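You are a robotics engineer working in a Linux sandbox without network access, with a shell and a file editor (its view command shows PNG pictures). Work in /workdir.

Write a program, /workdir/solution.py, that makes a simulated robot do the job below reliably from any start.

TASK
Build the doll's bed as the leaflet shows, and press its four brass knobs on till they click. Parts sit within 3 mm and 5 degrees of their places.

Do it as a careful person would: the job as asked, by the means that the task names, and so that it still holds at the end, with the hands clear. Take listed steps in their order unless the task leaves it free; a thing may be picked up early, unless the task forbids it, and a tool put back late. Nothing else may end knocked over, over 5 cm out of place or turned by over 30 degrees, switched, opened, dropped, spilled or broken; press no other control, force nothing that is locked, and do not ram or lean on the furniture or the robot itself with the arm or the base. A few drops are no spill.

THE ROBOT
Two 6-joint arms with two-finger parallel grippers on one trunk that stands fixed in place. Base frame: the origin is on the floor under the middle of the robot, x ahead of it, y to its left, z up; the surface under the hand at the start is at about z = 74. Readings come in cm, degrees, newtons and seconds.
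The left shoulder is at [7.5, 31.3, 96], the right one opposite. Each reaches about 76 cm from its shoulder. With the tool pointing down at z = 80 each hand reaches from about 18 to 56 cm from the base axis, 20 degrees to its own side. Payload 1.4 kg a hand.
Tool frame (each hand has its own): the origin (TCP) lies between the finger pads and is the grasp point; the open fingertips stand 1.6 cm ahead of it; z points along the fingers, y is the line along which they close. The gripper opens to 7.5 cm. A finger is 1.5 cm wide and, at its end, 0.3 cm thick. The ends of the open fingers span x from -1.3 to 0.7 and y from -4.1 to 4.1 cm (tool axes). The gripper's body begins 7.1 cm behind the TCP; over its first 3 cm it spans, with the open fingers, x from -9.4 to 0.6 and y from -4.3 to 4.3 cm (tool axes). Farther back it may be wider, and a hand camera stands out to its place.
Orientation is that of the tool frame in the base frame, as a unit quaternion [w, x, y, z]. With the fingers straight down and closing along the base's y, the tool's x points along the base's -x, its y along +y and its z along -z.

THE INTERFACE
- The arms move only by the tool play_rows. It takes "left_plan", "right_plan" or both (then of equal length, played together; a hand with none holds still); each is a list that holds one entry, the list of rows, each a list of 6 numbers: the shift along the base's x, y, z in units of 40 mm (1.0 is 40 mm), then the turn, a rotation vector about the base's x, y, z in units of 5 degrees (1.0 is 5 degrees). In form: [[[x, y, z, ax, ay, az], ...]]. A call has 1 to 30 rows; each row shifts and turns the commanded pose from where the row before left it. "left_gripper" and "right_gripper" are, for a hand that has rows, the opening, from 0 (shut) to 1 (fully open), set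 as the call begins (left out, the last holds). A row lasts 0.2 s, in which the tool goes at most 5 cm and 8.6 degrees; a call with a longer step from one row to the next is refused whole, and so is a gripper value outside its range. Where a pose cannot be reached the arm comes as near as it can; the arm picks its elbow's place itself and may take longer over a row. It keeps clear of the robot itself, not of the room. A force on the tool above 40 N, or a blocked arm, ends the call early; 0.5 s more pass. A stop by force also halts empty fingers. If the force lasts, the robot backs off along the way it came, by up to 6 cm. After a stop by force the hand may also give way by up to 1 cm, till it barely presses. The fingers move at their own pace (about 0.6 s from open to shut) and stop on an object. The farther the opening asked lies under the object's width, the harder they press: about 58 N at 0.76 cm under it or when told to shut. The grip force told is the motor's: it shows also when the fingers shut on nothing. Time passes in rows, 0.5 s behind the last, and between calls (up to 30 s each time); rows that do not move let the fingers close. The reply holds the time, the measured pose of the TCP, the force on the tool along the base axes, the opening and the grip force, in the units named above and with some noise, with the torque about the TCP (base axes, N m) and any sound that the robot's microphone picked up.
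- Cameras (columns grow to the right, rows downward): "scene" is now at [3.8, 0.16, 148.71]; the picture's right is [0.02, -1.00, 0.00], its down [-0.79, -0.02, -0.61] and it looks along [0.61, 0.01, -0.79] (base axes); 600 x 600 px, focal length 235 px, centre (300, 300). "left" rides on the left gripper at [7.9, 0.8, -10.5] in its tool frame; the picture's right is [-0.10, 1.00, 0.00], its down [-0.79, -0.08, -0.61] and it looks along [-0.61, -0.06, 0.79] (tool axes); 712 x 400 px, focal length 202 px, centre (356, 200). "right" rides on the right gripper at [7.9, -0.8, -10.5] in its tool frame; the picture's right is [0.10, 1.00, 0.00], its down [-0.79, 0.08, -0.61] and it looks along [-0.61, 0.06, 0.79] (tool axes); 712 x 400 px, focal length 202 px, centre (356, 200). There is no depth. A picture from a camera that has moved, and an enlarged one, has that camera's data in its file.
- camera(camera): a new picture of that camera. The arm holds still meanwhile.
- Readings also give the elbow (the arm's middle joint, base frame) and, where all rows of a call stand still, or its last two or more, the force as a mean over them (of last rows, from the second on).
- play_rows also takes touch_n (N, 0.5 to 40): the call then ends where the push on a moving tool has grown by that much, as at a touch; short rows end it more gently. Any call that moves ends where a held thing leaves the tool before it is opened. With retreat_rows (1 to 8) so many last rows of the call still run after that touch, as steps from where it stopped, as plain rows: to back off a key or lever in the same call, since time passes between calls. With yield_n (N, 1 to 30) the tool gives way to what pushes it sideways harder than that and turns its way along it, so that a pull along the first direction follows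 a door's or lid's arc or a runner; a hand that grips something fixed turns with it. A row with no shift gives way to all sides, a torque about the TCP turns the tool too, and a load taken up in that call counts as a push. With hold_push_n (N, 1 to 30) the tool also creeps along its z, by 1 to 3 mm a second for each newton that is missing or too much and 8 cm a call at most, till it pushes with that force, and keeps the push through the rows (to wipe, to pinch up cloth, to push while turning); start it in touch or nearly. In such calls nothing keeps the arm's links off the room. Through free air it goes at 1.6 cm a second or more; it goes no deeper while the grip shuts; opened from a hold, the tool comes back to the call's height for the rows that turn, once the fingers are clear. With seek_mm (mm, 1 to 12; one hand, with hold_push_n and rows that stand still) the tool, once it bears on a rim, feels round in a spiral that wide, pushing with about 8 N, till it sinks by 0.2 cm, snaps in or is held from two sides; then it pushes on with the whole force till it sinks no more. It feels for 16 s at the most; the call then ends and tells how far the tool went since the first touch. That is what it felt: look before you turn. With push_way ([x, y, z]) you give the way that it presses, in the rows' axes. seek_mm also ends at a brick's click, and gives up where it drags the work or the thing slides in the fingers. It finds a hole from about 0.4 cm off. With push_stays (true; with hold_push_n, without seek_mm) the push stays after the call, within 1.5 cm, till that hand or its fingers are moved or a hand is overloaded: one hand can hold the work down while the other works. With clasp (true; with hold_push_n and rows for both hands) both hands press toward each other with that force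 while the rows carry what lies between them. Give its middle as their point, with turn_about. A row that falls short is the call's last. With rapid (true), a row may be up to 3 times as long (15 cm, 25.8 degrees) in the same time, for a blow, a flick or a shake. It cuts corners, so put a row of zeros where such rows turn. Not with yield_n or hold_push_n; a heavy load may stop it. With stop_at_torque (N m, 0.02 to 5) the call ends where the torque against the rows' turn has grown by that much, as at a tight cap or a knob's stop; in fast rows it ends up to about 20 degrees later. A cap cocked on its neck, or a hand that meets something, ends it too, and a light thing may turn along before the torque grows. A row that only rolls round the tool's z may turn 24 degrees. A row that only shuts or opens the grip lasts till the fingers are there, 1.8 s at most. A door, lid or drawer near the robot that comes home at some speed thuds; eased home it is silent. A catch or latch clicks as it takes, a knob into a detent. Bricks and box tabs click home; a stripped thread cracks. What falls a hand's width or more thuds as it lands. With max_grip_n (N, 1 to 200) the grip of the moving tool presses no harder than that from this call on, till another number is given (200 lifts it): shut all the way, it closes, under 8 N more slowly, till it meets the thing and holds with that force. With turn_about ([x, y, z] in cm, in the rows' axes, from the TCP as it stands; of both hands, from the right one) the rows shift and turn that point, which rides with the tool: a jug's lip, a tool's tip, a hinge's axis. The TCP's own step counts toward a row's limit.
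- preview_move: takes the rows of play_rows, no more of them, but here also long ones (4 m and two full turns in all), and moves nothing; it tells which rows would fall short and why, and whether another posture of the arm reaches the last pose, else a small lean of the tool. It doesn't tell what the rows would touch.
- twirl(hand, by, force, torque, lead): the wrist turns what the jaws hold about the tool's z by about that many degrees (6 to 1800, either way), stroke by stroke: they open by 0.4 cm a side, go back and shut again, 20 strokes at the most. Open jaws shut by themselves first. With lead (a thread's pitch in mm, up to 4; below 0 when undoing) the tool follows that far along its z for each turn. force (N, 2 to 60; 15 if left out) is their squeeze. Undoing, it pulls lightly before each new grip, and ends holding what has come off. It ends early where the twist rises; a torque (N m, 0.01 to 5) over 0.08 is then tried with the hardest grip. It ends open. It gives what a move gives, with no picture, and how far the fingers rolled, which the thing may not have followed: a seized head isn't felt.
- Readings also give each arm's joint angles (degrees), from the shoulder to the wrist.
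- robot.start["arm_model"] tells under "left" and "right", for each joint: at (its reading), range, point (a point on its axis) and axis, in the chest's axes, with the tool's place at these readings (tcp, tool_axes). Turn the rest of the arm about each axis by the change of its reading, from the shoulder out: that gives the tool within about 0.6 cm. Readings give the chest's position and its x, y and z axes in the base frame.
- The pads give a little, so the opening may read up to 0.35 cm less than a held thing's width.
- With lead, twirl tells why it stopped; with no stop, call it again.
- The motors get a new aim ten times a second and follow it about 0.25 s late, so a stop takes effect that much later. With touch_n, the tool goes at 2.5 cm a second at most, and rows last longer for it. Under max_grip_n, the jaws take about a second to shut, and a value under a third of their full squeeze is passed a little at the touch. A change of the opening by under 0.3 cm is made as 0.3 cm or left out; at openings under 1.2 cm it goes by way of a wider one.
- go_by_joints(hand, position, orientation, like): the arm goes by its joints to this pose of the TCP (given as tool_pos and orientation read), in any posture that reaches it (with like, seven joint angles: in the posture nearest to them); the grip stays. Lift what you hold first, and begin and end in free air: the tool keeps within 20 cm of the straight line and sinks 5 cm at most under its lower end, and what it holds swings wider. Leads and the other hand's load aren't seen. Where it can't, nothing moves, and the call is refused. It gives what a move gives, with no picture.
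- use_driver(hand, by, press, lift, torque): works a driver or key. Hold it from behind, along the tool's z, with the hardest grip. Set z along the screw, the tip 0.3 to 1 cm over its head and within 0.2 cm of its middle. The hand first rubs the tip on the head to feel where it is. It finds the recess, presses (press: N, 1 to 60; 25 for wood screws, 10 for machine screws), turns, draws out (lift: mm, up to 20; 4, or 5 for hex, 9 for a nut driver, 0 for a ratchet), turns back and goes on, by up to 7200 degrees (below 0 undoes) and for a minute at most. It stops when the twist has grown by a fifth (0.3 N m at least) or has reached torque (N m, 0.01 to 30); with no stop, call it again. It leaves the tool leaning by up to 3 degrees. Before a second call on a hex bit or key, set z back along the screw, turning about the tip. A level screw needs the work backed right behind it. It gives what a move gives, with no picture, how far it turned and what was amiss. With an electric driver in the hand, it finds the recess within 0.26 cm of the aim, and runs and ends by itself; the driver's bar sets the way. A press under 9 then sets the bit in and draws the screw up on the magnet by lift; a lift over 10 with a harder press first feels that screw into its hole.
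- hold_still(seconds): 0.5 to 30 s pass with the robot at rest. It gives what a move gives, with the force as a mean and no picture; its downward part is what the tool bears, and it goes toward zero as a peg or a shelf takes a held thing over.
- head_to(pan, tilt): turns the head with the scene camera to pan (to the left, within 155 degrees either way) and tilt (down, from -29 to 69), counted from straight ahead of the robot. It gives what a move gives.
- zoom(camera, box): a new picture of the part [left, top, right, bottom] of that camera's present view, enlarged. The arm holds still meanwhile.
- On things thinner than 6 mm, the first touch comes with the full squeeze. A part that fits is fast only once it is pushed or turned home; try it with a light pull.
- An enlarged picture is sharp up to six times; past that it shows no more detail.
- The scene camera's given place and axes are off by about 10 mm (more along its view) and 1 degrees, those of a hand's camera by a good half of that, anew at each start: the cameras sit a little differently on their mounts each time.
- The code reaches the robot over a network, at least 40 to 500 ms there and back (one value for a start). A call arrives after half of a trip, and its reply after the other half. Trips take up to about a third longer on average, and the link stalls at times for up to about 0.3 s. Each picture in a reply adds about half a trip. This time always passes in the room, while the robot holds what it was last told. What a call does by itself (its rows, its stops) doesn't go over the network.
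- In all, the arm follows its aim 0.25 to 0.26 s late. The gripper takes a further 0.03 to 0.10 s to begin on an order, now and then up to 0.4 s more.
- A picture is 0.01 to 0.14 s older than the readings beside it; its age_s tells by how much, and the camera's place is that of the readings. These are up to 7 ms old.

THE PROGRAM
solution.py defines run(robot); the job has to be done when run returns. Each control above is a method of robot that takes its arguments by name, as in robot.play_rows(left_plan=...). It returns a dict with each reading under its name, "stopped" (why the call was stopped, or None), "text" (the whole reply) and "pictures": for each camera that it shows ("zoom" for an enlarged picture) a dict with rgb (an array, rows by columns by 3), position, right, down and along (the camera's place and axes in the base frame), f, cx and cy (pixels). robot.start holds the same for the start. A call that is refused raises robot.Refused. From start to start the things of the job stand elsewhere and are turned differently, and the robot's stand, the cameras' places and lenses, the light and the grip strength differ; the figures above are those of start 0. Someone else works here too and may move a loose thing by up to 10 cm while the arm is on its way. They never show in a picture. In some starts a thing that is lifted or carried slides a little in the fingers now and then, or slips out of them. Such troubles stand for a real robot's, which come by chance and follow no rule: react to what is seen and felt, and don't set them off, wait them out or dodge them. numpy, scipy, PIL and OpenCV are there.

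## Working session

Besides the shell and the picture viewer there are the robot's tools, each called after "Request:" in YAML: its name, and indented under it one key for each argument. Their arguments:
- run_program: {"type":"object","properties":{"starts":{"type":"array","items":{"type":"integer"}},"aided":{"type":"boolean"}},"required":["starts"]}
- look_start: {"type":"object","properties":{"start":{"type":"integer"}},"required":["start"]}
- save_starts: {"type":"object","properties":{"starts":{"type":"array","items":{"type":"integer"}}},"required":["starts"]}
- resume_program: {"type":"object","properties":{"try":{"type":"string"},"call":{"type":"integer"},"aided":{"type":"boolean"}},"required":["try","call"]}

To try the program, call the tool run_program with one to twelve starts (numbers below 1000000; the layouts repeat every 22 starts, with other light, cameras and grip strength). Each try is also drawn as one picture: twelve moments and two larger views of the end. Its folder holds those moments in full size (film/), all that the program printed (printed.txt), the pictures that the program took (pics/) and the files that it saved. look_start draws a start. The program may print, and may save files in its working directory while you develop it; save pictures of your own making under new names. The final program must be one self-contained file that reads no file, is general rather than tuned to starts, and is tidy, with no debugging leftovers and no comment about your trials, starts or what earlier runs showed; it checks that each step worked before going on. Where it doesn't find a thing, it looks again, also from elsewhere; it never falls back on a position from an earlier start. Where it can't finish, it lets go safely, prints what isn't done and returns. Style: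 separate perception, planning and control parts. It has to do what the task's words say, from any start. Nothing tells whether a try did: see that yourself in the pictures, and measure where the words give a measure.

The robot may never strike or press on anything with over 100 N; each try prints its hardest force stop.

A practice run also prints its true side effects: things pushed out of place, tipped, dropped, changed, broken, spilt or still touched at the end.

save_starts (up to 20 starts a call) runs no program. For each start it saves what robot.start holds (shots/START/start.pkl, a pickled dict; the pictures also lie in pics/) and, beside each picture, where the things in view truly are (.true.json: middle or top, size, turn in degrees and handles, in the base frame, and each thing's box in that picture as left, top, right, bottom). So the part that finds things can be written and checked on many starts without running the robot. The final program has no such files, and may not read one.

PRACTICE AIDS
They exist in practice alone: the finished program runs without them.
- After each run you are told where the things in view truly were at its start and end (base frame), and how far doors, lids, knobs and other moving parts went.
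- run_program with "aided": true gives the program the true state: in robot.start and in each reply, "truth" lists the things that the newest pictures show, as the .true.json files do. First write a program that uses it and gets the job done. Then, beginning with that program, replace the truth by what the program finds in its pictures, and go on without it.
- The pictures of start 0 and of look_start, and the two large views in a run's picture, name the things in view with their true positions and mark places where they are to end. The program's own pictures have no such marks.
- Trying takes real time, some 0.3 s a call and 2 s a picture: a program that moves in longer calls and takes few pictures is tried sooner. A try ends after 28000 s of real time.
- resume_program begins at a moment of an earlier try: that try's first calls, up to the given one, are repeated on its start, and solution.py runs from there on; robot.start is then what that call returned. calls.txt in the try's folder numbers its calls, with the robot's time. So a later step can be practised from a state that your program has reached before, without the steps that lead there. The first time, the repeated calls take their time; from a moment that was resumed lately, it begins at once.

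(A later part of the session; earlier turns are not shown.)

```bash
cd /workdir; cat src/h_drive.py src/b_models.py
```

```text
# ======================================================================================
# Control: driving the soft joints
# ======================================================================================

class Setback(Exception):
    """A step didn't work; the job goes on from what it then finds."""


class Link:
    """The connection to the robot; keeps the newest readings and counts the clicks heard."""

    def __init__(self, robot):
        self.robot, self.readings, self.clicks = robot, dict(robot.start), 0

    def call(self, name, **arguments):
        try:
            reply = getattr(self.robot, name)(**arguments)
        except self.robot.Refused as refusal:
            raise Setback(f"{name} was refused: {refusal}") from refusal
        self.readings = {**self.readings, **reply}
        self.clicks += any(line.startswith("heard") and ("snap" in line or "click" in line)
                           for line in reply["text"].splitlines())
        return reply

    def picture(self, camera, box=None):
        if box is None:
            return self.call("camera", camera=camera)["pictures"][camera]
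        return self.call("zoom", camera=camera, box=[int(v) for v in box])["pictures"]["zoom"]


def eased(rows):
    """Shares of a way, one for each row, that begin and end slowly."""
    return (1 - np.cos(np.linspace(0, np.pi, max(1, int(np.ceil(rows))) + 1)[1:])) / 2


class Drive:
    """Moves one arm along joint paths.

    A joint moves only when its aim leads it by more than its friction, so the aim runs ahead by
    that much and is put back on the joint at the end, which keeps it from creeping on. Friction
    grows with the load and is uneven, so the leads are corrected by what each move falls short:
    a little for good, and more for as long as the joint stays near that angle.
    """

    FRICTION = np.array([0.6, 0.58, 0.7, 1.6, 1.26, 0.98])
    FRICTION_BY_LOAD = np.array([0, 0.96, 0.45, 0, 0, 0])
    DROOP = np.array([0, -0.35, -0.25, -0.1, 0, 0])
    SCATTER = np.array([0.1, 0.16, 0.36, 0.24, 0.13, 0.11])
    STIFFNESS = np.array([80, 80, 80, 10, 10, 10])  # N m per radian
    ROW_SHIFT, ROW_TURN = 4.6, 8.0

    def __init__(self, link, side):
        self.link, self.side = link, side
        self.linkage = Linkage(link.readings["arm_model"][side], link.readings["chest position"])
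        self.aim, self.adrift, self.plays = self.q, True, 0
        self.lasting, self.passing, self.learnt_at = np.zeros((2, 6)), np.zeros((2, 6)), self.q

    def reading(self, name):
        return self.link.readings[f"{self.side}_{name}"]

    def _kept(self, q):
        return np.exp(-np.abs(q - self.learnt_at) / 1.5)

    def leads(self, q):
        """By how much the aims have to lead at these angles: forward, and backward."""
        friction = self.FRICTION + self.FRICTION_BY_LOAD * np.abs(np.r_[0, self.linkage.levers(q), 0])
        return self.DROOP + [friction, -friction] + self.lasting + self._kept(q) * self.passing

    def idle(self, q):
        """The aims that leave the joints at rest at these angles."""
        return q + self.DROOP + self.lasting.mean(0)

    @property
    def q(self):
        """Joint angles, sharpened by the finer reading of the tool's pose."""
        q = self.linkage.from_reading(self.reading("joint angles"))
        w, x, y, z = self.reading("orientation")
        read = Pose(self.reading("tool_pos"), Rotation.from_quat([x, y, z, w]).as_matrix())
        noise = np.r_[np.full(3, 0.012), np.full(3, 0.0009), np.full(6, 0.04)]
        rows = np.vstack([self.linkage.jacobian(q), np.eye(6)]) / noise[:, None]
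        miss = np.r_[self.linkage.pose(q).twist_to(read), np.zeros(6)] / noise
        return q + np.linalg.lstsq(rows, miss, rcond=None)[0]

    def anchor(self, q):
        """Sets the aim outright, in free air; where the robot refuses that, it stays as it was."""
        pose = self.linkage.pose(q)
        x, y, z, w = Rotation.from_matrix(pose.R).as_quat().tolist()
        self.plays = 0
        with contextlib.suppress(Setback):
            self.link.call("go_by_joints", hand=self.side, position=pose.p.tolist(), orientation=[w, x, y, z],
                           like=[float(angle) for angle in self.reading("joint angles")])
            self.aim, self.adrift = np.array(q, float), False

    def refresh(self):
        """Rids the aim of the small errors that rows add up to."""
        if self.plays > 15:
            self.anchor(self.idle(self.q))

    def _rows_needed(self, a, b):
        shift, turn = self.linkage.pose(a).gap_to(self.linkage.pose(b))
        return max(shift / self.ROW_SHIFT, turn / self.ROW_TURN, np.abs(b - a).max() / 12)

    def play(self, aims, opening=None):
        """Plays joint aims as rows; returns why the arm stopped short, or None."""
        chain, options = [self.aim], {}
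        for aim in np.clip(aims, self.linkage.low + 0.3, self.linkage.high - 0.3):
            count = max(1, int(np.ceil(self._rows_needed(chain[-1], aim))))
            chain.extend(np.linspace(chain[-1], aim, count + 1)[1:])
        poses = [self.linkage.pose(aim) for aim in chain]
        twists = np.array([a.twist_to(b) for a, b in zip(poses, poses[1:])])
        rows = np.c_[twists[:, :3] / 4, np.degrees(twists[:, 3:]) / 5]
        if opening is not None:
            options[f"{self.side}_gripper"] = float(np.clip(opening / FULL_OPENING, 0, 1))
        for begin in range(0, len(rows), 30):
            part = rows[begin:begin + 30]
            reply = self.link.call("play_rows", **{f"{self.side}_plan": [part.tolist()]}, **options)
            self.aim, self.plays = chain[begin + len(part)], self.plays + 1
            if reply["stopped"] or "out of reach" in reply["text"]:
                self.aim, self.adrift = self.q, True
                return reply["stopped"] or "a pose was out of reach"
        return None

    def grip(self, opening):
        return self.play([self.aim], opening)

    def follow(self, path, opening=None, adapt=True):
        """Goes through joint angles, one set for each row."""
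        start = turning = self.q
        aims, ways = [], np.zeros(6)
        for q in path:
            moving = np.abs(q - turning) > 0.03
            ways, turning = np.where(moving, np.sign(q - turning), ways), np.where(moving, q, turning)
            aims.append(np.select([ways > 0, ways < 0], list(q + self.leads(q)), self.idle(q)))
        stopped = self.play(aims + aims[-1:] + [self.idle(path[-1])], opening)
        if adapt and not stopped:
            self._adapt(ways, path[-1], np.abs(self.q - start) < 0.08)
        return stopped

    def _adapt(self, ways, goal, stuck):
        short, used = np.clip(goal - self.q, -0.6, 0.6), np.array([ways > 0, ways < 0])
        gain = np.where(stuck, 0.95 * used, 0.6 * used + 0.2 * used[::-1])
        self.passing = np.clip(self._kept(goal) * self.passing + gain * short, -0.9, 0.9)
        self.lasting = np.clip(self.lasting + 0.06 * used * ~stuck * short, -0.5, 0.5)
        self.learnt_at = goal

    def travel(self, waypoints, opening=None):
        """Goes straight, by the joints, from waypoint to waypoint."""
        if self.adrift:
            self.anchor(self.q - (0, 3, 0, 0, 0, 0))
        legs = zip([self.q] + waypoints, waypoints)
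        path = [a + share * (b - a) for a, b in legs for share in eased(self._rows_needed(a, b) / 0.62)]
        stopped = self.follow(path, opening)
        if not stopped:
            self.refresh()
        return stopped

    def bearing_down(self, q, newtons):
        """How far the aims have to lead for the tool to push straight down with a force."""
        torque = np.degrees(self.linkage.jacobian(q)[2]) / 100 * -newtons
        return np.degrees(torque / self.STIFFNESS)


# ======================================================================================
# Models of the parts (x along a part, z up, origin under its middle) and of the bed
# ======================================================================================

BOARD_HALF, BOARD_THICK, BOARD_RIM = np.array([18.0, 44.0]), 0.9, 0.4
END_SPACING, RAIL_X, RAIL_Z = 27.0, 5.8, 4.43
BAR_BOTTOM, NOTCH_FLOOR, BAR_TOP, PANEL_Z = 3.38, 5.85, 7.35, 7.45
SLAT_PITCH, SLAT_Z = 4.8, 6.28
PEG_X, PEG_HEIGHT, KNOB_MIDDLE = 8.55, 0.7, 1.7
KNOB_BULK = np.array([0, 0, -0.3])
HOLDER_FLOOR, ARCH_HALF = 0.6, 6.7
POST_TOP = {"tall": 16.56, "short": 12.56}
PANELS = {"tall panel": (8.9, 11.1, 3.95), "short panel": (4.9, 6.08, 1.45)}  # shoulder, top, heart's tip


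def ring(radius, z, normal, sides=16):
    points = lathe([(radius, z)], sides)
    return [(points[k - 1], points[k], normal) for k in range(sides)]


def end_solid(top):
    notch_in, notch_out = RAIL_X - 0.68, RAIL_X + 0.68
    half = [box(8.0, 9.6, -1.1, 1.1, 1.0, top),
            box(7.4, 8.0, 0.37, 1.1, 1.0, top),
            box(7.4, 8.0, -1.1, -0.37, 1.0, top),
            box(7.4, 8.0, -0.37, 0.37, 1.0, PANEL_Z),
            prism([(-2.6, 0), (2.6, 0), (2.6, 0.45), (1.1, 1), (-1.1, 1), (-2.6, 0.45)], 0, 7.4, 9.6),
            prism([(notch_out, NOTCH_FLOOR), (7.4, NOTCH_FLOOR), (7.4, BAR_TOP), (notch_out + 0.15, BAR_TOP),
                   (notch_out, BAR_TOP - 0.15)], 1, -0.6, 0.6),
            lathe([(0.3, top), (0.3, top + 0.55), (0.19, top + PEG_HEIGHT)], 16) + (PEG_X, 0, 0)]
    side = [(notch_in, NOTCH_FLOOR), (notch_in, BAR_TOP - 0.15), (notch_in - 0.15, BAR_TOP)]
    bar = [box(-7.4, 7.4, -0.6, 0.6, BAR_BOTTOM, NOTCH_FLOOR),
           prism(side + [(-x, z) for x, z in side], 1, -0.6, 0.6)]
    bulk = mirrored([box(7.4, 9.6, -1.1, 1.1, 0, top), half[4], half[6]])
    return Solid(mirrored(half) + bar, bulk=bulk + [box(-7.4, 7.4, -0.6, 0.6, BAR_BOTTOM, BAR_TOP)])


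def rail_solid():
    def tooth(x0, x1, bevel):
        return prism([(x0, 2.4), (x1, 2.4), (x1, 2.85), (x1 - bevel, 3), (x0 + 0.15, 3), (x0, 2.85)],
                     1, -0.6, 0.6)

    half = [box(14.18, 15.2, -0.6, 0.6, 0, 1.5), tooth(1.07, SLAT_PITCH - 1.07, 0.15),
            tooth(SLAT_PITCH + 1.07, 2 * SLAT_PITCH - 1.07, 0.15), tooth(2 * SLAT_PITCH + 1.07, 15.2, 0)]
    return Solid(mirrored(half) + [box(-12.82, 12.82, -0.6, 0.6, 0, 1.5),
                                   box(-15.2, 15.2, -0.6, 0.6, 1.5, 2.4)])


def slat_solid():
    boss = [(-4.92, 0), (4.92, 0), (5.12, 0.3), (5.12, 0.6), (-5.12, 0.6), (-5.12, 0.3)]
    return Solid([box(-7, 7, -1, 1, 0.6, 1.5), prism(boss, 1, -1, 1)])


def panel_solid(shoulder, top, heart_tip):
    arch = [(ARCH_HALF * np.cos(a), shoulder + (top - shoulder) * np.sin(a))
            for a in np.linspace(0, np.pi, 17)]
    plate = [(-7.7, 0), (7.7, 0), (7.9, 0.25), (7.9, shoulder), (-7.9, shoulder), (-7.9, 0.25)]
    lobe = [(0, 0)] + [(0.72 + 0.85 * np.cos(a), 2.13 + 0.85 * np.sin(a))
                       for a in np.radians(np.linspace(-41, 148, 9))]
    heart = [((sx * a[0], 0.302 * sy, heart_tip + a[1]), (sx * b[0], 0.302 * sy, heart_tip + b[1]),
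              (0, sy, 0)) for a, b in zip(lobe, lobe[1:]) for sx in (-1, 1) for sy in (-1, 1)]
    pieces = [prism(plate, 1, -0.3, 0.3), prism(arch, 1, -0.3, 0.3)]
    return Solid(pieces, heart, bulk=pieces)


def knob_solid():
    """The knob has its origin in the middle of the ball and its hole toward -z."""
    base = [(0.9, 0), (0.9, 0.45), (0.7, 0.75)]
    ball = [(0.7, 0.75), (1.1, 1.35), (1.1, 2.1), (0.7, 2.68), (0.35, 2.8)]
    return Solid([lathe(profile, 32) - (0, 0, KNOB_MIDDLE) for profile in (base, ball)],
                 ring(0.33, -KNOB_MIDDLE, -EZ) + ring(0.705, 2.685 - KNOB_MIDDLE, EZ), sharp=60)


def board_solid():
    """The board has its origin in the middle of the felt."""
    (x, y), (a, b) = BOARD_HALF, BOARD_HALF - BOARD_RIM
    felt = [(-a, -b, 0), (a, -b, 0), (a, b, 0), (-a, b, 0)]
    return Solid([box(-x, x, -y, y, -BOARD_THICK, 0)],
                 [(felt[k - 1], felt[k], (0, 0, 1)) for k in range(4)], spacing=0.25)


def holder_solid():
    return Solid(mirrored([box(-5, 5, 2.9, 4.5, 0.6, 2.8)], 1)
                 + [box(-5, 5, -2.1, 2.1, 0.6, 2.8), box(-5, 5, -4.5, 4.5, 0, 0.6)])


SOLIDS = {"tall end": end_solid(POST_TOP["tall"]), "short end": end_solid(POST_TOP["short"]),
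          "rail": rail_solid(), "slat": slat_solid(), "knob": knob_solid(),
          **{kind: panel_solid(*heights) for kind, heights in PANELS.items()},
          "holder": holder_solid(), "board": board_solid(),
          "felt": Solid([prism(box(-1, 1, -1, 1, 0, 0)[::2, :2] * (BOARD_HALF - BOARD_RIM), 2, -0.05, 0)],
                        spacing=0.25)}

COUNTS = {"tall end": 1, "short end": 1, "tall panel": 1, "short panel": 1, "slat": 5, "rail": 2, "knob": 4}

# The ways in which a part can lie, as turns about its own x axis, the usual one first.
ROLLS = {"end": (0, 90), "panel": (0, 90), "slat": (0, 90, -90, 180), "rail": (0, 90, -90),
         "knob": (90, 0, 162), "holder": (0,)}


def family(kind):
    return kind.split()[-1]


def nearest_roll(kind, pose):
    return max(ROLLS[family(kind)], key=lambda roll: pose.R[2] @ rot(EX, roll)[2])


def resting(kind, R, x, y, floor):
    """The pose in which a part with these axes rests on a floor, its middle over (x, y)."""
    solid = SOLIDS[kind]
    middle = R @ solid.centre
    return Pose((x - middle[0], y - middle[1], floor - (solid.corners @ R[2]).min()), R)
```

```bash
cd /workdir; cat src/e_world.py; cat dev/harness.py
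```

```text
# ======================================================================================
# Perception: the model of the world, kept up to date by looks
# ======================================================================================

class ArmModel:
    """Where one arm, its fingers and its camera truly stand."""

    def __init__(self, drive, picture):
        self.drive, self.side, self.linkage = drive, drive.side, drive.linkage
        self.calibration = Calibration(self.linkage)
        self.tool = Frame(self.linkage.pose(drive.q))
        self.camera = Frame(self.tool.pose.inv @ camera_pose(picture), self.tool)
        self.fingers = {s: Frame(Pose(), self.tool, solid) for s, solid in FINGER_SOLIDS.items()}
        self.links = {k: Frame(Pose(), None, solid) for k, solid in LINK_SCREENS.items()}
        self.bodies = [*self.fingers.values(), *self.links.values(),
                       *(Frame(Pose(), self.fingers[s], solid) for s, solid in FINGER_FEET.items()),
                       Frame(Pose(), self.tool, PALM), Frame(Pose(), self.tool, CAMERA_MOUNT)]
        self.update()

    def update(self):
        self.q, self.opening = self.drive.q, self.drive.reading("width")
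        places, axes = self.calibration.chain(self.q)
        self.tool.local = Pose(places[-1], axes[-1])
        for k, link in self.links.items():
            link.local = Pose(places[k], axes[k])
        for side, finger in self.fingers.items():
            finger.local = Pose((0, side * self.opening / 2, 0))

    def fit_camera(self, pictures):
        """Finds how the camera sits on the hand from the open fingers in its pictures."""
        views = [View(picture, self.camera) for picture in pictures]
        fit = Fit(views, self.fingers.values(), {self.camera: freedom(0.6, 0.4)}, spacing=5)
        fit.search()
        fit.refine((5, 3, 2))


class World:
    """The board, the parts, the arms and the cameras. Places count from the board as first seen."""

    BOARD_LEVEL = 74.9
    WORK_AREA = box(-25, 23, -56, 62, -1, 5)
    BED_ROOM = box(-10, 10, -16, 16, 0, 14)
    POOR = 0.35

    def __init__(self, link, drives):
        self.link = link
        self.start_pictures = link.readings["pictures"]
        self.arms = [ArmModel(drive, self.start_pictures[drive.side]) for drive in drives]
        self.scene = Frame(camera_pose(self.start_pictures["scene"]))
        cameras = {"scene": self.scene, **{arm.side: arm.camera for arm in self.arms}}
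        self.wide = {name: View(self.start_pictures[name], camera) for name, camera in cameras.items()}
        self.board = Frame(Pose(), None, SOLIDS["board"])
        self.bed = Frame(Pose())
        self.parts, self.holder, self.felt = [], None, {}

    def update(self):
        for arm in self.arms:
            arm.update()

    @property
    def things(self):
        return self.parts + [self.holder] * (self.holder is not None)

    @property
    def screens(self):
        return [body for arm in self.arms for body in arm.bodies]

    def loose(self, kind=None):
        return [part for part in self.parts if part.slot is None and kind in (None, part.kind)]

    def missing(self, kind):
        return COUNTS[kind] - sum(part.kind == kind for part in self.parts)

    def held(self, body):
        return any(body.rides_on(arm.tool) for arm in self.arms)

    def forget(self, part):
        self.parts.remove(part)
        if part.slot:
            part.slot.part = None

    # ---- pictures ---------------------------------------------------------------------

    def _window(self, name, points, most):
        """The part of a camera's picture that holds these points; None where it is most of it."""
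        wide = self.wide[name]
        points = points[wide.shows(points, -60)]
        if not len(points):
            return None
        pixels = np.clip(wide.project(points)[0], 0, wide.size)
        half = max(np.max(np.ptp(pixels, axis=0) / wide.size), 1 / most) * wide.size / 2
        middle = np.clip((pixels.min(0) + pixels.max(0)) / 2, half, wide.size - half)
        return np.r_[middle - half, middle + half] if half[0] < 0.4 * wide.size[0] else None

    def scene_view(self, points):
        return View(self.link.picture("scene", self._window("scene", points, 6)), self.scene)

    def hand_view(self, arm, points=np.zeros((0, 3))):
        self.update()
        return View(self.link.picture(arm.side, self._window(arm.side, points, 3.5)), arm.camera)

    def overview(self, wide):
        """The whole work area, put together from enlargements of the scene camera."""
        strips = [self.board.pose(box(-25, 23, y, y + 43, -1, 5)) for y in (-57, -19, 19)]
        return mosaic([wide] + [self.link.picture("scene", self._window("scene", strip, 6)) for strip in strips],
                      self.scene)

    # ---- finding ----------------------------------------------------------------------

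    def first_survey(self):
        """Finds the board, fits the scene camera to it, and finds the parts."""
        wide = self.link.picture("scene")
        green = green_view(wide, self.scene)
        self.board.local = guess_board(green, self.BOARD_LEVEL)
        free = {self.board: on_table(1.5, 1.5), self.scene: freedom((0, 0, 1.2), 1.0)}
        fit = Fit([green], [Frame(Pose(), self.board, SOLIDS["felt"])], free)
        fit.search()
        fit.refine((4, 3))
        view = self.overview(wide)
        if Fit([view], [self.board], free).refine((8, 5, 3)).quality() < 0.5:
            return False
        self.find_missing(view)
        for end in self.loose("tall end"):
            end.local = nearest_twin(end.kind, end.pose, self.board.pose)
        free = {thing: thing.doubt for thing in self.things}
        Fit([view], self.things + [self.board], {**free, self.scene: freedom(0.3, 0.2)}, self.screens).refine()
        return True

    def survey(self):
        """Checks everything in an overview, and looks for the parts that aren't where they were."""
        view = self.overview(self.link.picture("scene"))
        self._follow_board(view)
        for end in [part for part in self.parts if part.slot and part.family == "end"]:
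            self._follow_end(end, view)
        for part in self._strays(self.fit([view], {self.bed: on_table(0.1, 0.3)}), 10):
            self.forget(part)
        self.find_missing(view, every_way=True)

    def _follow_board(self, view):
        """If the board has slid, so has what lies on it."""
        self.update()
        before = self.board.pose
        fit = Fit([view], [self.board], {self.board: on_table(0.5, 0.7)}, self.things + self.screens)
        fit.search()
        if fit.refine().quality() < 0.5 or max(before.gap_to(self.board.pose)) < 0.2:
            fit.undo()
        for frame in self.things + [self.bed]:
            if frame.parent is None and floor_at(self.board, *frame.pose.p[:2]) == self.BOARD_LEVEL:
                frame.local = self.board.pose @ before.inv @ frame.local

    def _follow_end(self, end, view):
        """Looks for an end of the bed ever farther from where it stood; if it is gone, forgets it."""
        bodies, screens = [part for part in self.parts if part.rides_on(end)], self.things + self.screens
        as_known = Fit([view], bodies, {end: end.doubt}, screens).refine()
        as_known.undo()
        if as_known.seen(end) < 40 or as_known.quality(end) > 0.7:
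            return
        for shift, turn in ((0.4, 1.5), (1.5, 5), (4, 12)):
            fit = Fit([view], bodies, {end: on_table(shift, turn)}, screens)
            fit.search()
            if fit.refine().quality(end) > 0.7:
                return
            fit.undo()
        if as_known.quality(end) < 0.3:
            self.forget(end)

    def _strays(self, fit, points):
        """The loose parts that should show in a fit's views but don't."""
        return [part for part in self.loose()
                if part.parent is None and fit.seen(part) >= points and fit.quality(part) < self.POOR]

    def _finder(self, view):
        if view.camera not in self.felt:
            self.felt[view.camera] = felt_colour(view, self.board)
        return Finder(view, self.board, self.things + self.screens, self.felt[view.camera])

    def find_missing(self, view, every_way=False):
        """Looks through one view for the parts whose places aren't known."""
        self.update()
        finder = self._finder(view)
        if not any(map(self.missing, COUNTS)) and self.holder:
            return
        low, high = self.WORK_AREA[0], self.WORK_AREA[-1]
        places = self.board.pose(np.mgrid[low[0]:high[0]:0.55, low[1]:high[1]:0.55, 0:1].reshape(3, -1).T)
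        places = places[view.shows(places, -20)][:, :2]
        for usual in (True, False) if every_way else (True,):
            for kind in filter(self.missing, COUNTS):
                rolls = ROLLS[family(kind)][:1] if usual else ROLLS[family(kind)][1:2]
                if usual or kind != "knob":
                    self.parts += finder.find(kind, self.missing(kind), places, rolls)
        panels = [part.pose for part in self.loose() if part.family == "panel" and part.pose.tilt < 20]
        if self.holder is None and len(panels) == 2:
            middle = (panels[0].p + panels[1].p) / 2
            self.holder = Part("holder", flat_pose(*middle[:2], self.board.pose.p[2], panels[0].yaw))

    # ---- tracking ---------------------------------------------------------------------

    def fit(self, views, suspects=None):
        """Fits the model to new views, and teaches the arms' calibrations by it.

        `suspects` are frames that may be off by more than usual. The bed keeps its shape
        unless it is one of them.
        """
        self.update()
        suspects = suspects or {}
        for part in self.parts:
            if part.slot and part.family != "end" and not self.held(part):
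                part.place(nearest_twin(part.kind, part.slot.pose, part.pose), part.parent)
        arms = [arm for arm in self.arms if any(view.camera is arm.camera for view in views)]
        things = [thing for thing in self.things if thing in suspects or not self.held(thing) and any(
            view.shows(thing.pose(thing.solid.balls[:, :3])).any() for view in views)]
        free = {thing: thing.doubt for thing in things if thing.slot is None or self.bed in suspects}
        free.update({self.bed: on_table(0.1, 0.3), self.scene: freedom(0.06, 0.04), **suspects})
        free.update({arm.tool: arm.calibration.doubt(arm.q) for arm in arms})
        scene, fit = self.scene.local, Fit(views, things + [self.board], free, self.things + self.screens)
        for arm in arms:
            fit.search_for(arm.tool, [body for body in fit.bodies if not self.held(body)],
                           [view for view in views if view.camera is arm.camera])
        for frame in suspects:
            fit.search_for(frame, [thing for thing in things if thing.rides_on(frame)])
        if fit.refine((7, 4, 3)).quality() < self.POOR:
            fit.undo()
        else:
            for arm in arms:
                slot = fit.slots[arm.tool]
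                arm.calibration.learn(arm.q, arm.tool.pose, fit.covariance[slot, slot])
        self.scene.local = scene
        self.update()
        return fit

    def look(self, arm, suspects=None):
        """Fits the model to a hand's picture, and has a survey settle what doesn't fit."""
        view = self.hand_view(arm)
        if self._strays(self.fit([view], suspects), 30):
            self.survey()
        return view

    def study(self, arm, focus, suspects=None):
        """Looks closely at points of the bed: from the hand, the head, and the other hand if it keeps watch."""
        views = [self.hand_view(arm), self.scene_view(np.vstack([focus, self.bed.pose(self.BED_ROOM)]))]
        for other in self.arms:
            about = (focus[:, None] + box(-1, 1, -1, 1, -1, 1) * (2 if other is arm else 5)).reshape(-1, 3)
            if (self._window(arm.side, about, 3.5) is not None if other is arm
                    else self.wide[other.side].shows(focus, 20).all()):
                views.append(self.hand_view(other, about))
        return self.fit(views, {self.bed: on_table(0.2, 0.6), **(suspects or {})})

    def inspect(self, part, arm):
        """Looks from a hand how a loose part lies; returns whether it is still there."""
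        about = part.corners(2.5)
        self.parts.remove(part)
        views = [self.hand_view(arm)]
        self.fit(views)
        views += [self.hand_view(arm, about)] if part.kind == "knob" else []
        finder = self._finder(views[-1])
        as_known, afresh = finder.weigh(part.kind, part.pose), finder.identify(part.kind, part.pose)
        merit, pose = afresh if afresh[0] > as_known[0] + 0.04 * (part.kind != "knob") else as_known
        if merit < 0.5:
            self.find_missing(views[0])
            return False
        part.local, tilting = pose, on_edge(part.kind, pose, self.board)
        views += [self.scene_view(about)] if tilting else []
        Fit(views, [part], {part: looseness(part.kind, pose, tilting)}, self.things + self.screens, 5).refine((7, 4, 3))
        part.set_loose(part.pose)
        self.parts.append(part)
        return True

    def check_grip(self, part, arm):
        """Looks how a bar lies in the fingers, if need be all along its length; returns how far off it is."""
        view, planned = self.hand_view(arm), part.local
        best = (self.fit([view], {part: part.doubt}).quality(part) + 0.1, part.local)
        for along in np.arange(-0.9, 0.91, 0.12) * part.solid.high[0] if best[0] < 0.76 else ():
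            part.local = planned @ Pose(EX * along)
            fit = Fit([view], [part], {part: part.doubt * 2}, self.things + self.screens)
            fit.search(tries=900)
            best = max(best, (fit.refine().quality(), part.local), key=first)
        part.local = best[1]
        return planned.gap_to(part.local)[0]

    def confirm(self, part, slot, arm):
        """Looks whether a part that was let go sits in its slot; if so, it joins the bed."""
        on_end = part.family in ("panel", "knob")
        part.place(part.pose, slot.supports[0].part if on_end else self.bed)
        part.slot = slot.part = None
        tilt = 6 if part.kind == "knob" else np.degrees(0.7 / part.solid.radius)
        leeway = on_table(0.3, 2) if part.family == "end" else freedom((0.15, 0.15, 0.5), (tilt, tilt, tilt / 3))
        fit = self.study(arm, part.corners(), {part: leeway})
        quality = fit.quality(part)
        if not slot.holds(part.pose) and part.family != "end":
            rivals = []
            for pose, bonus in ((part.pose, 0), (nearest_twin(part.kind, slot.pose, part.pose), 0.08)):
                part.place(pose, part.parent)
                rival = Fit(fit.views, [part], {part: leeway * 0.15}, self.things + self.screens).refine((4, 3))
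                rivals.append((rival.quality() + bonus, part.local))
            quality, part.local = max(rivals, key=first)
        if quality < 0.45 or not slot.holds(part.pose):
            part.set_loose(part.pose)
            return False
        part.place(nearest_twin(part.kind, part.pose, slot.pose), part.parent)
        part.slot, slot.part = slot, part
        part.doubt = on_table(0.1, 0.35) if part.family == "end" else freedom(0.06, np.degrees(0.05 / part.solid.radius))
        return True

class Stop(BaseException): pass
H=dict(n=0,pics=0,depth=0,t0=time.time(),limit=1e9,job=None,fits=0)
def log(*a):
    j=H['job']; t=j.world.link.readings['time'] if j else 0
    H['log'].write(f"{H['n']:4d} {t:6.1f} "+' '*H['depth']+' '.join(f'{x:.2f}' if isinstance(x,float) else str(x) for x in a)+'\n'); H['log'].flush()
def rec(**k): pickle.dump(dict(n=H['n'],**k),H['rec']); H['rec'].flush()
def fp(p): return f'({p.p[0]:.2f},{p.p[1]:.2f},{p.p[2]:.2f} y{p.yaw:.1f} t{p.tilt:.1f})'
def hook(cls,name,before=None,after=None):
    old=getattr(cls,name)
    def new(self,*a,**k):
        c=before(self,*a,**k) if before else None
        H['depth']+=1
        try: r=old(self,*a,**k)
        finally: H['depth']-=1
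        if after: after(self,c,r,*a,**k)
        return r
    setattr(cls,name,new)
def install():
    np.set_printoptions(precision=2,suppress=True,linewidth=250)
    H['log']=open('log.txt','w'); H['rec']=open('rec.pkl','wb')
    def call_b(s,name,**k):
        if s.readings['time']>H['limit'] or os.path.exists('/workdir/dev/STOP'): raise Stop()
    def call_a(s,c,r,name,**k):
        H['n']+=1
        odd=[l for l in r['text'].split('\n') if not l.startswith(('time','left_','right_','chest','head pan','left joints','right joints','stops so far')) and l.strip()]
        if name in('camera','zoom'):
            for p in r['pictures'].values(): p['rgb']=np.ascontiguousarray(p['rgb']); H.setdefault('ids',{})[id(p['rgb'])]=(H['pics'],{q:v for q,v in p.items() if q!='rgb'}); H['pics']+=1
            odd=[l for l in odd if 'ound' in l or 'hear' in l]
        if odd or r['stopped']: log('!!',name,r['stopped'],' | '.join(odd)[:300])
    hook(Link,'call',call_b,call_a)
    def fol_a(s,c,r,path,*a,**k):
        rec(t='move',side=s.side,q0=c[0],lead=c[1],goal=path[-1],prev=path[-3:],rows=len(path),q=s.q,F=s.reading('contact_force'),T=s.reading('wrist_torque'))
        log('mv',s.side[0],len(path),'d',path[-1]-c[0],'e',s.q-path[-1])
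    hook(Drive,'follow',lambda s,*a,**k:(s.q,dict(zip((1,-1),s.leads(a[0][-1])))),fol_a)
    hook(Drive,'grip',None,lambda s,c,r,o:log('grip',float(o),'->',s.reading('width')))
    def tag(f):
        W=H['job'].world
        return 'bed' if f is W.bed else W.parts.index(f) if f in W.parts else None
    def vtag(v):
        W=H['job'].world; cams={id(W.scene):'scene',**{id(a.camera):a.side for a in W.arms}}
        return (cams[id(v.camera)],*H['ids'].get(id(v.rgb),(None,None)))
    def fit_b(s,views,suspects=None):
        s.update(); return snap(H['job']),{f:f.pose for f in [*(suspects or {}),*[a.tool for a in s.arms if any(v.camera is a.camera for v in views)]]},{tag(f):b for f,b in (suspects or {}).items()},list(s.parts),time.process_time(),{f:f.local for f in suspects or {}}
    def fit_a(s,c,r,views,suspects=None):
        rec(t='fit',k=H['fits'],before=c[0],after=snap(H['job']),views=[vtag(v) for v in views],arm=vtag(views[0])[0],suspects=c[2]); 
        o=f"FIT#{H['fits']} v{len(views)} q{r.quality():.2f}"; H['fits']+=1
        for f,p in c[1].items():
            g=c[5][f].gap_to(f.local) if f in c[5] else p.gap_to(f.pose)
            o+=f" | {getattr(f,'kind','bed' if f is s.bed else 'tool')} {g[0]:.2f},{g[1]:.1f}"+(f" q{r.quality(f):.2f}/{r.seen(f)} {fp(f.pose)}" if f.solid else '')
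        poor=[f'{p.kind}{fp(p.pose)}q{r.quality(p):.2f}/{r.seen(p)}' for p in s.parts if r.seen(p)>=10 and r.quality(p)<.4]; S=H['job'].planner.slots
        if s.bed in (suspects or {}) and S[0].part: o+=' | T'+fp(S[0].part.pose)+(f' S{S[1].pose.inv(S[1].part.pose.p)[:2]} {wrap(S[1].part.pose.yaw-S[0].part.pose.yaw,180):.1f}' if S[1].part else '')
        log(o,('POOR '+str(poor)) if poor else '',f'{time.process_time()-c[4]:.1f}s')
    hook(World,'forget',lambda s,p:log('FORGET',p.kind,fp(p.pose)))
    hook(World,'survey',lambda s:log('SURVEY'))
    hook(Planner,'lookout',None,lambda s,c,r,*a:log('lookout',r))
    def play_a(s,c,r,aims,opening=None):
        if H.get('pressing') and opening is None and len(aims)<=3 and not H.get('infollow'): log('bear lead',s.aim-s.q,'dq',s.q-H['pressing'][0],'F',s.reading('contact_force'),r)
    hook(Drive,'play',None,play_a)
    hook(Drive,'bearing_down',lambda s,q,n:(H.update(pressing=[q]),log('newtons',n)))
    hook(Drive,'grip',lambda s,o:H.update(pressing=None))
    hook(World,'fit',fit_b,fit_a)
    def truth(kind=None):
        T=H['job'].world.link.readings.get('truth') or []; T=T['things'] if isinstance(T,dict) else T
        return T
    def near_truth(part):
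        T=[t for t in truth() if part.family in t['name']]
        if not T: return ''
        t=min(T,key=lambda t:norm(np.array(t['centre'])-part.middle)); return f"T{t['centre']} y{t['yaw']} t{t['tilt']} d{np.array(t['centre'])-part.middle}"
    H['near_truth']=near_truth
    def insp_a(s,c,r,part,arm):
        g=c.gap_to(nearest_twin(part.kind,part.pose,c)); log('inspect',r,part.kind,fp(part.pose),f'moved {g[0]:.2f},{g[1]:.0f}',near_truth(part)); rec(t='inspect',after=snap(H['job']),pics=H['pics'])
    hook(World,'inspect',lambda s,part,arm:part.pose,insp_a)
    hook(World,'confirm',None,lambda s,c,r,part,slot,arm:log('CONFIRM',r,slot.name,fp(part.pose),'slot',fp(slot.pose),near_truth(part)))
    hook(World,'find_missing',lambda s,*a,**k:list(s.parts),lambda s,c,r,*a,**k:len(c)!=len(s.parts) and log('found',[p.kind+fp(p.pose) for p in s.parts if p not in c]))
    hook(Hand,'steer',lambda s,b,g,k,above=0.,**kw:log('steer',s._miss(b,g,k,above)[1].round(1)),lambda s,c,r,b,g,k,above=0.,**kw:r and log('steered',r,s._miss(b,g,k,above)[1].round(1)))
    def study_a(s,c,r,slot):
        p=s.load; G=[s._gate(slot,k) for k in range(len(slot.gates))]; log('study off',*[((joint_points(p.kind,p.pose)-joint_points(p.kind,g))@g.R).ravel() for g in G],near_truth(p),*[near_truth(u.part) for u in slot.supports])
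    hook(Hand,'_study',None,study_a)
    hook(Hand,'_enter',None,lambda s,c,r,*a:log('ENTER',r))
    hook(Slot,'note_miss',None,lambda s,c,r,k,p:log('MISS',k,np.array(s.misses[k]),float(best_guess(s.misses[k]))))
    hook(World,'check_grip',None,lambda s,c,r,p,a:log('GRIP',p.kind,float(r)))
    hook(Hand,'_drag',lambda s,d:s.arm.tool.pose,lambda s,c,r,d:log('DRAG',d,s.arm.tool.pose.p-c.p))
    hook(Drive,'anchor',lambda s,q:s.q,lambda s,c,r,q:log('anchor',s.side[0],s.q-c))
    hook(Hand,'_roomiest',None,lambda s,c,r,*a:log('room',float(r[0]),float(r[1])))
    for n in('fill','square','press','take_stock'): hook(Job,n,lambda s,*a,n=n:(rec(t='step',state=snap(s)),log('----',n,*[x.name for x in a])))
    hook(Job,'move',lambda s,c,slot:log('MOVE',c.part.kind,fp(c.part.pose),'->',slot.name if c.settled is None else 'park',fp(c.release),c.arm.side,f'cost {c.cost:.1f} rough {c.grasp.rough} lean {np.degrees(np.arccos(-c.pick.R[2,2])):.0f}'))
    hook(Hand,'press',lambda s,c:log('PRESS',fp(c.part.pose),c.arm.side,f'lean {np.degrees(np.arccos(-c.pick.R[2,2])):.0f}'),lambda s,c,r,*a:log('PRESSED',s.world.link.clicks))
    hook(Hand,'square',lambda s,c,slot:log('SQUARE',c.part.kind,c.arm.side,float(skew(slot))))
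    oi=Setback.__init__
    def init(s,*a): oi(s,*a); log('SETBACK',*a)
    Setback.__init__=init
    globals()['print']=lambda *a:None
def layout_of(st):
    best=[]
    for k in range(20):
        d=json.load(open('/workdir/dev/layouts.json'))[str(k)]; best.append((norm(np.array(d)-np.r_[st['left_tool_pos'],st['right_tool_pos'],st['head pan, tilt']]),k))
    return min(best)
def run(robot):
    import builtins
    install(); cfg=json.load(open('/workdir/dev/cfg.json')); H['limit']=cfg.get('limit',1e9); out=''
    try:
        if cfg.get('resume'):
            d,n=cfg['resume']; d='/workdir/runs/'+d; st=pickle.load(open(d+'/start.pkl','rb')); now=dict(robot.start)
            job=Job(FakeRobot(st)); job.world.link.robot=robot; H['job']=job; H['n']=n
            restore(job,[r for r in records(d) if r['t']=='step' and r['n']==n][-1]['state']); job.prepare=lambda:None
        else:
            st=dict(robot.start); job=H['job']=Job(robot)
        pickle.dump(st,open('start.pkl','wb')); H['layout']=layout_of(st)[1]; log('cwd',os.getcwd(),layout_of(st))
        out=experiment(job,cfg)
    except Stop: out='stopped'
    except Exception: log(traceback.format_exc()); out=traceback.format_exc()[-200:]
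    rec(t='end',state=snap(H['job'])); log('END',out)
    builtins.print(out,f"calls {H['n']} pics {H['pics']} real {time.time()-H['t0']:.0f} cpu {time.process_time():.0f}")
def experiment(job,cfg):
    Job.SETBACKS=cfg.get('setbacks',Job.SETBACKS)
    job.build(); job.withdraw(); return f'undone {job.undone()[:2]}'
```

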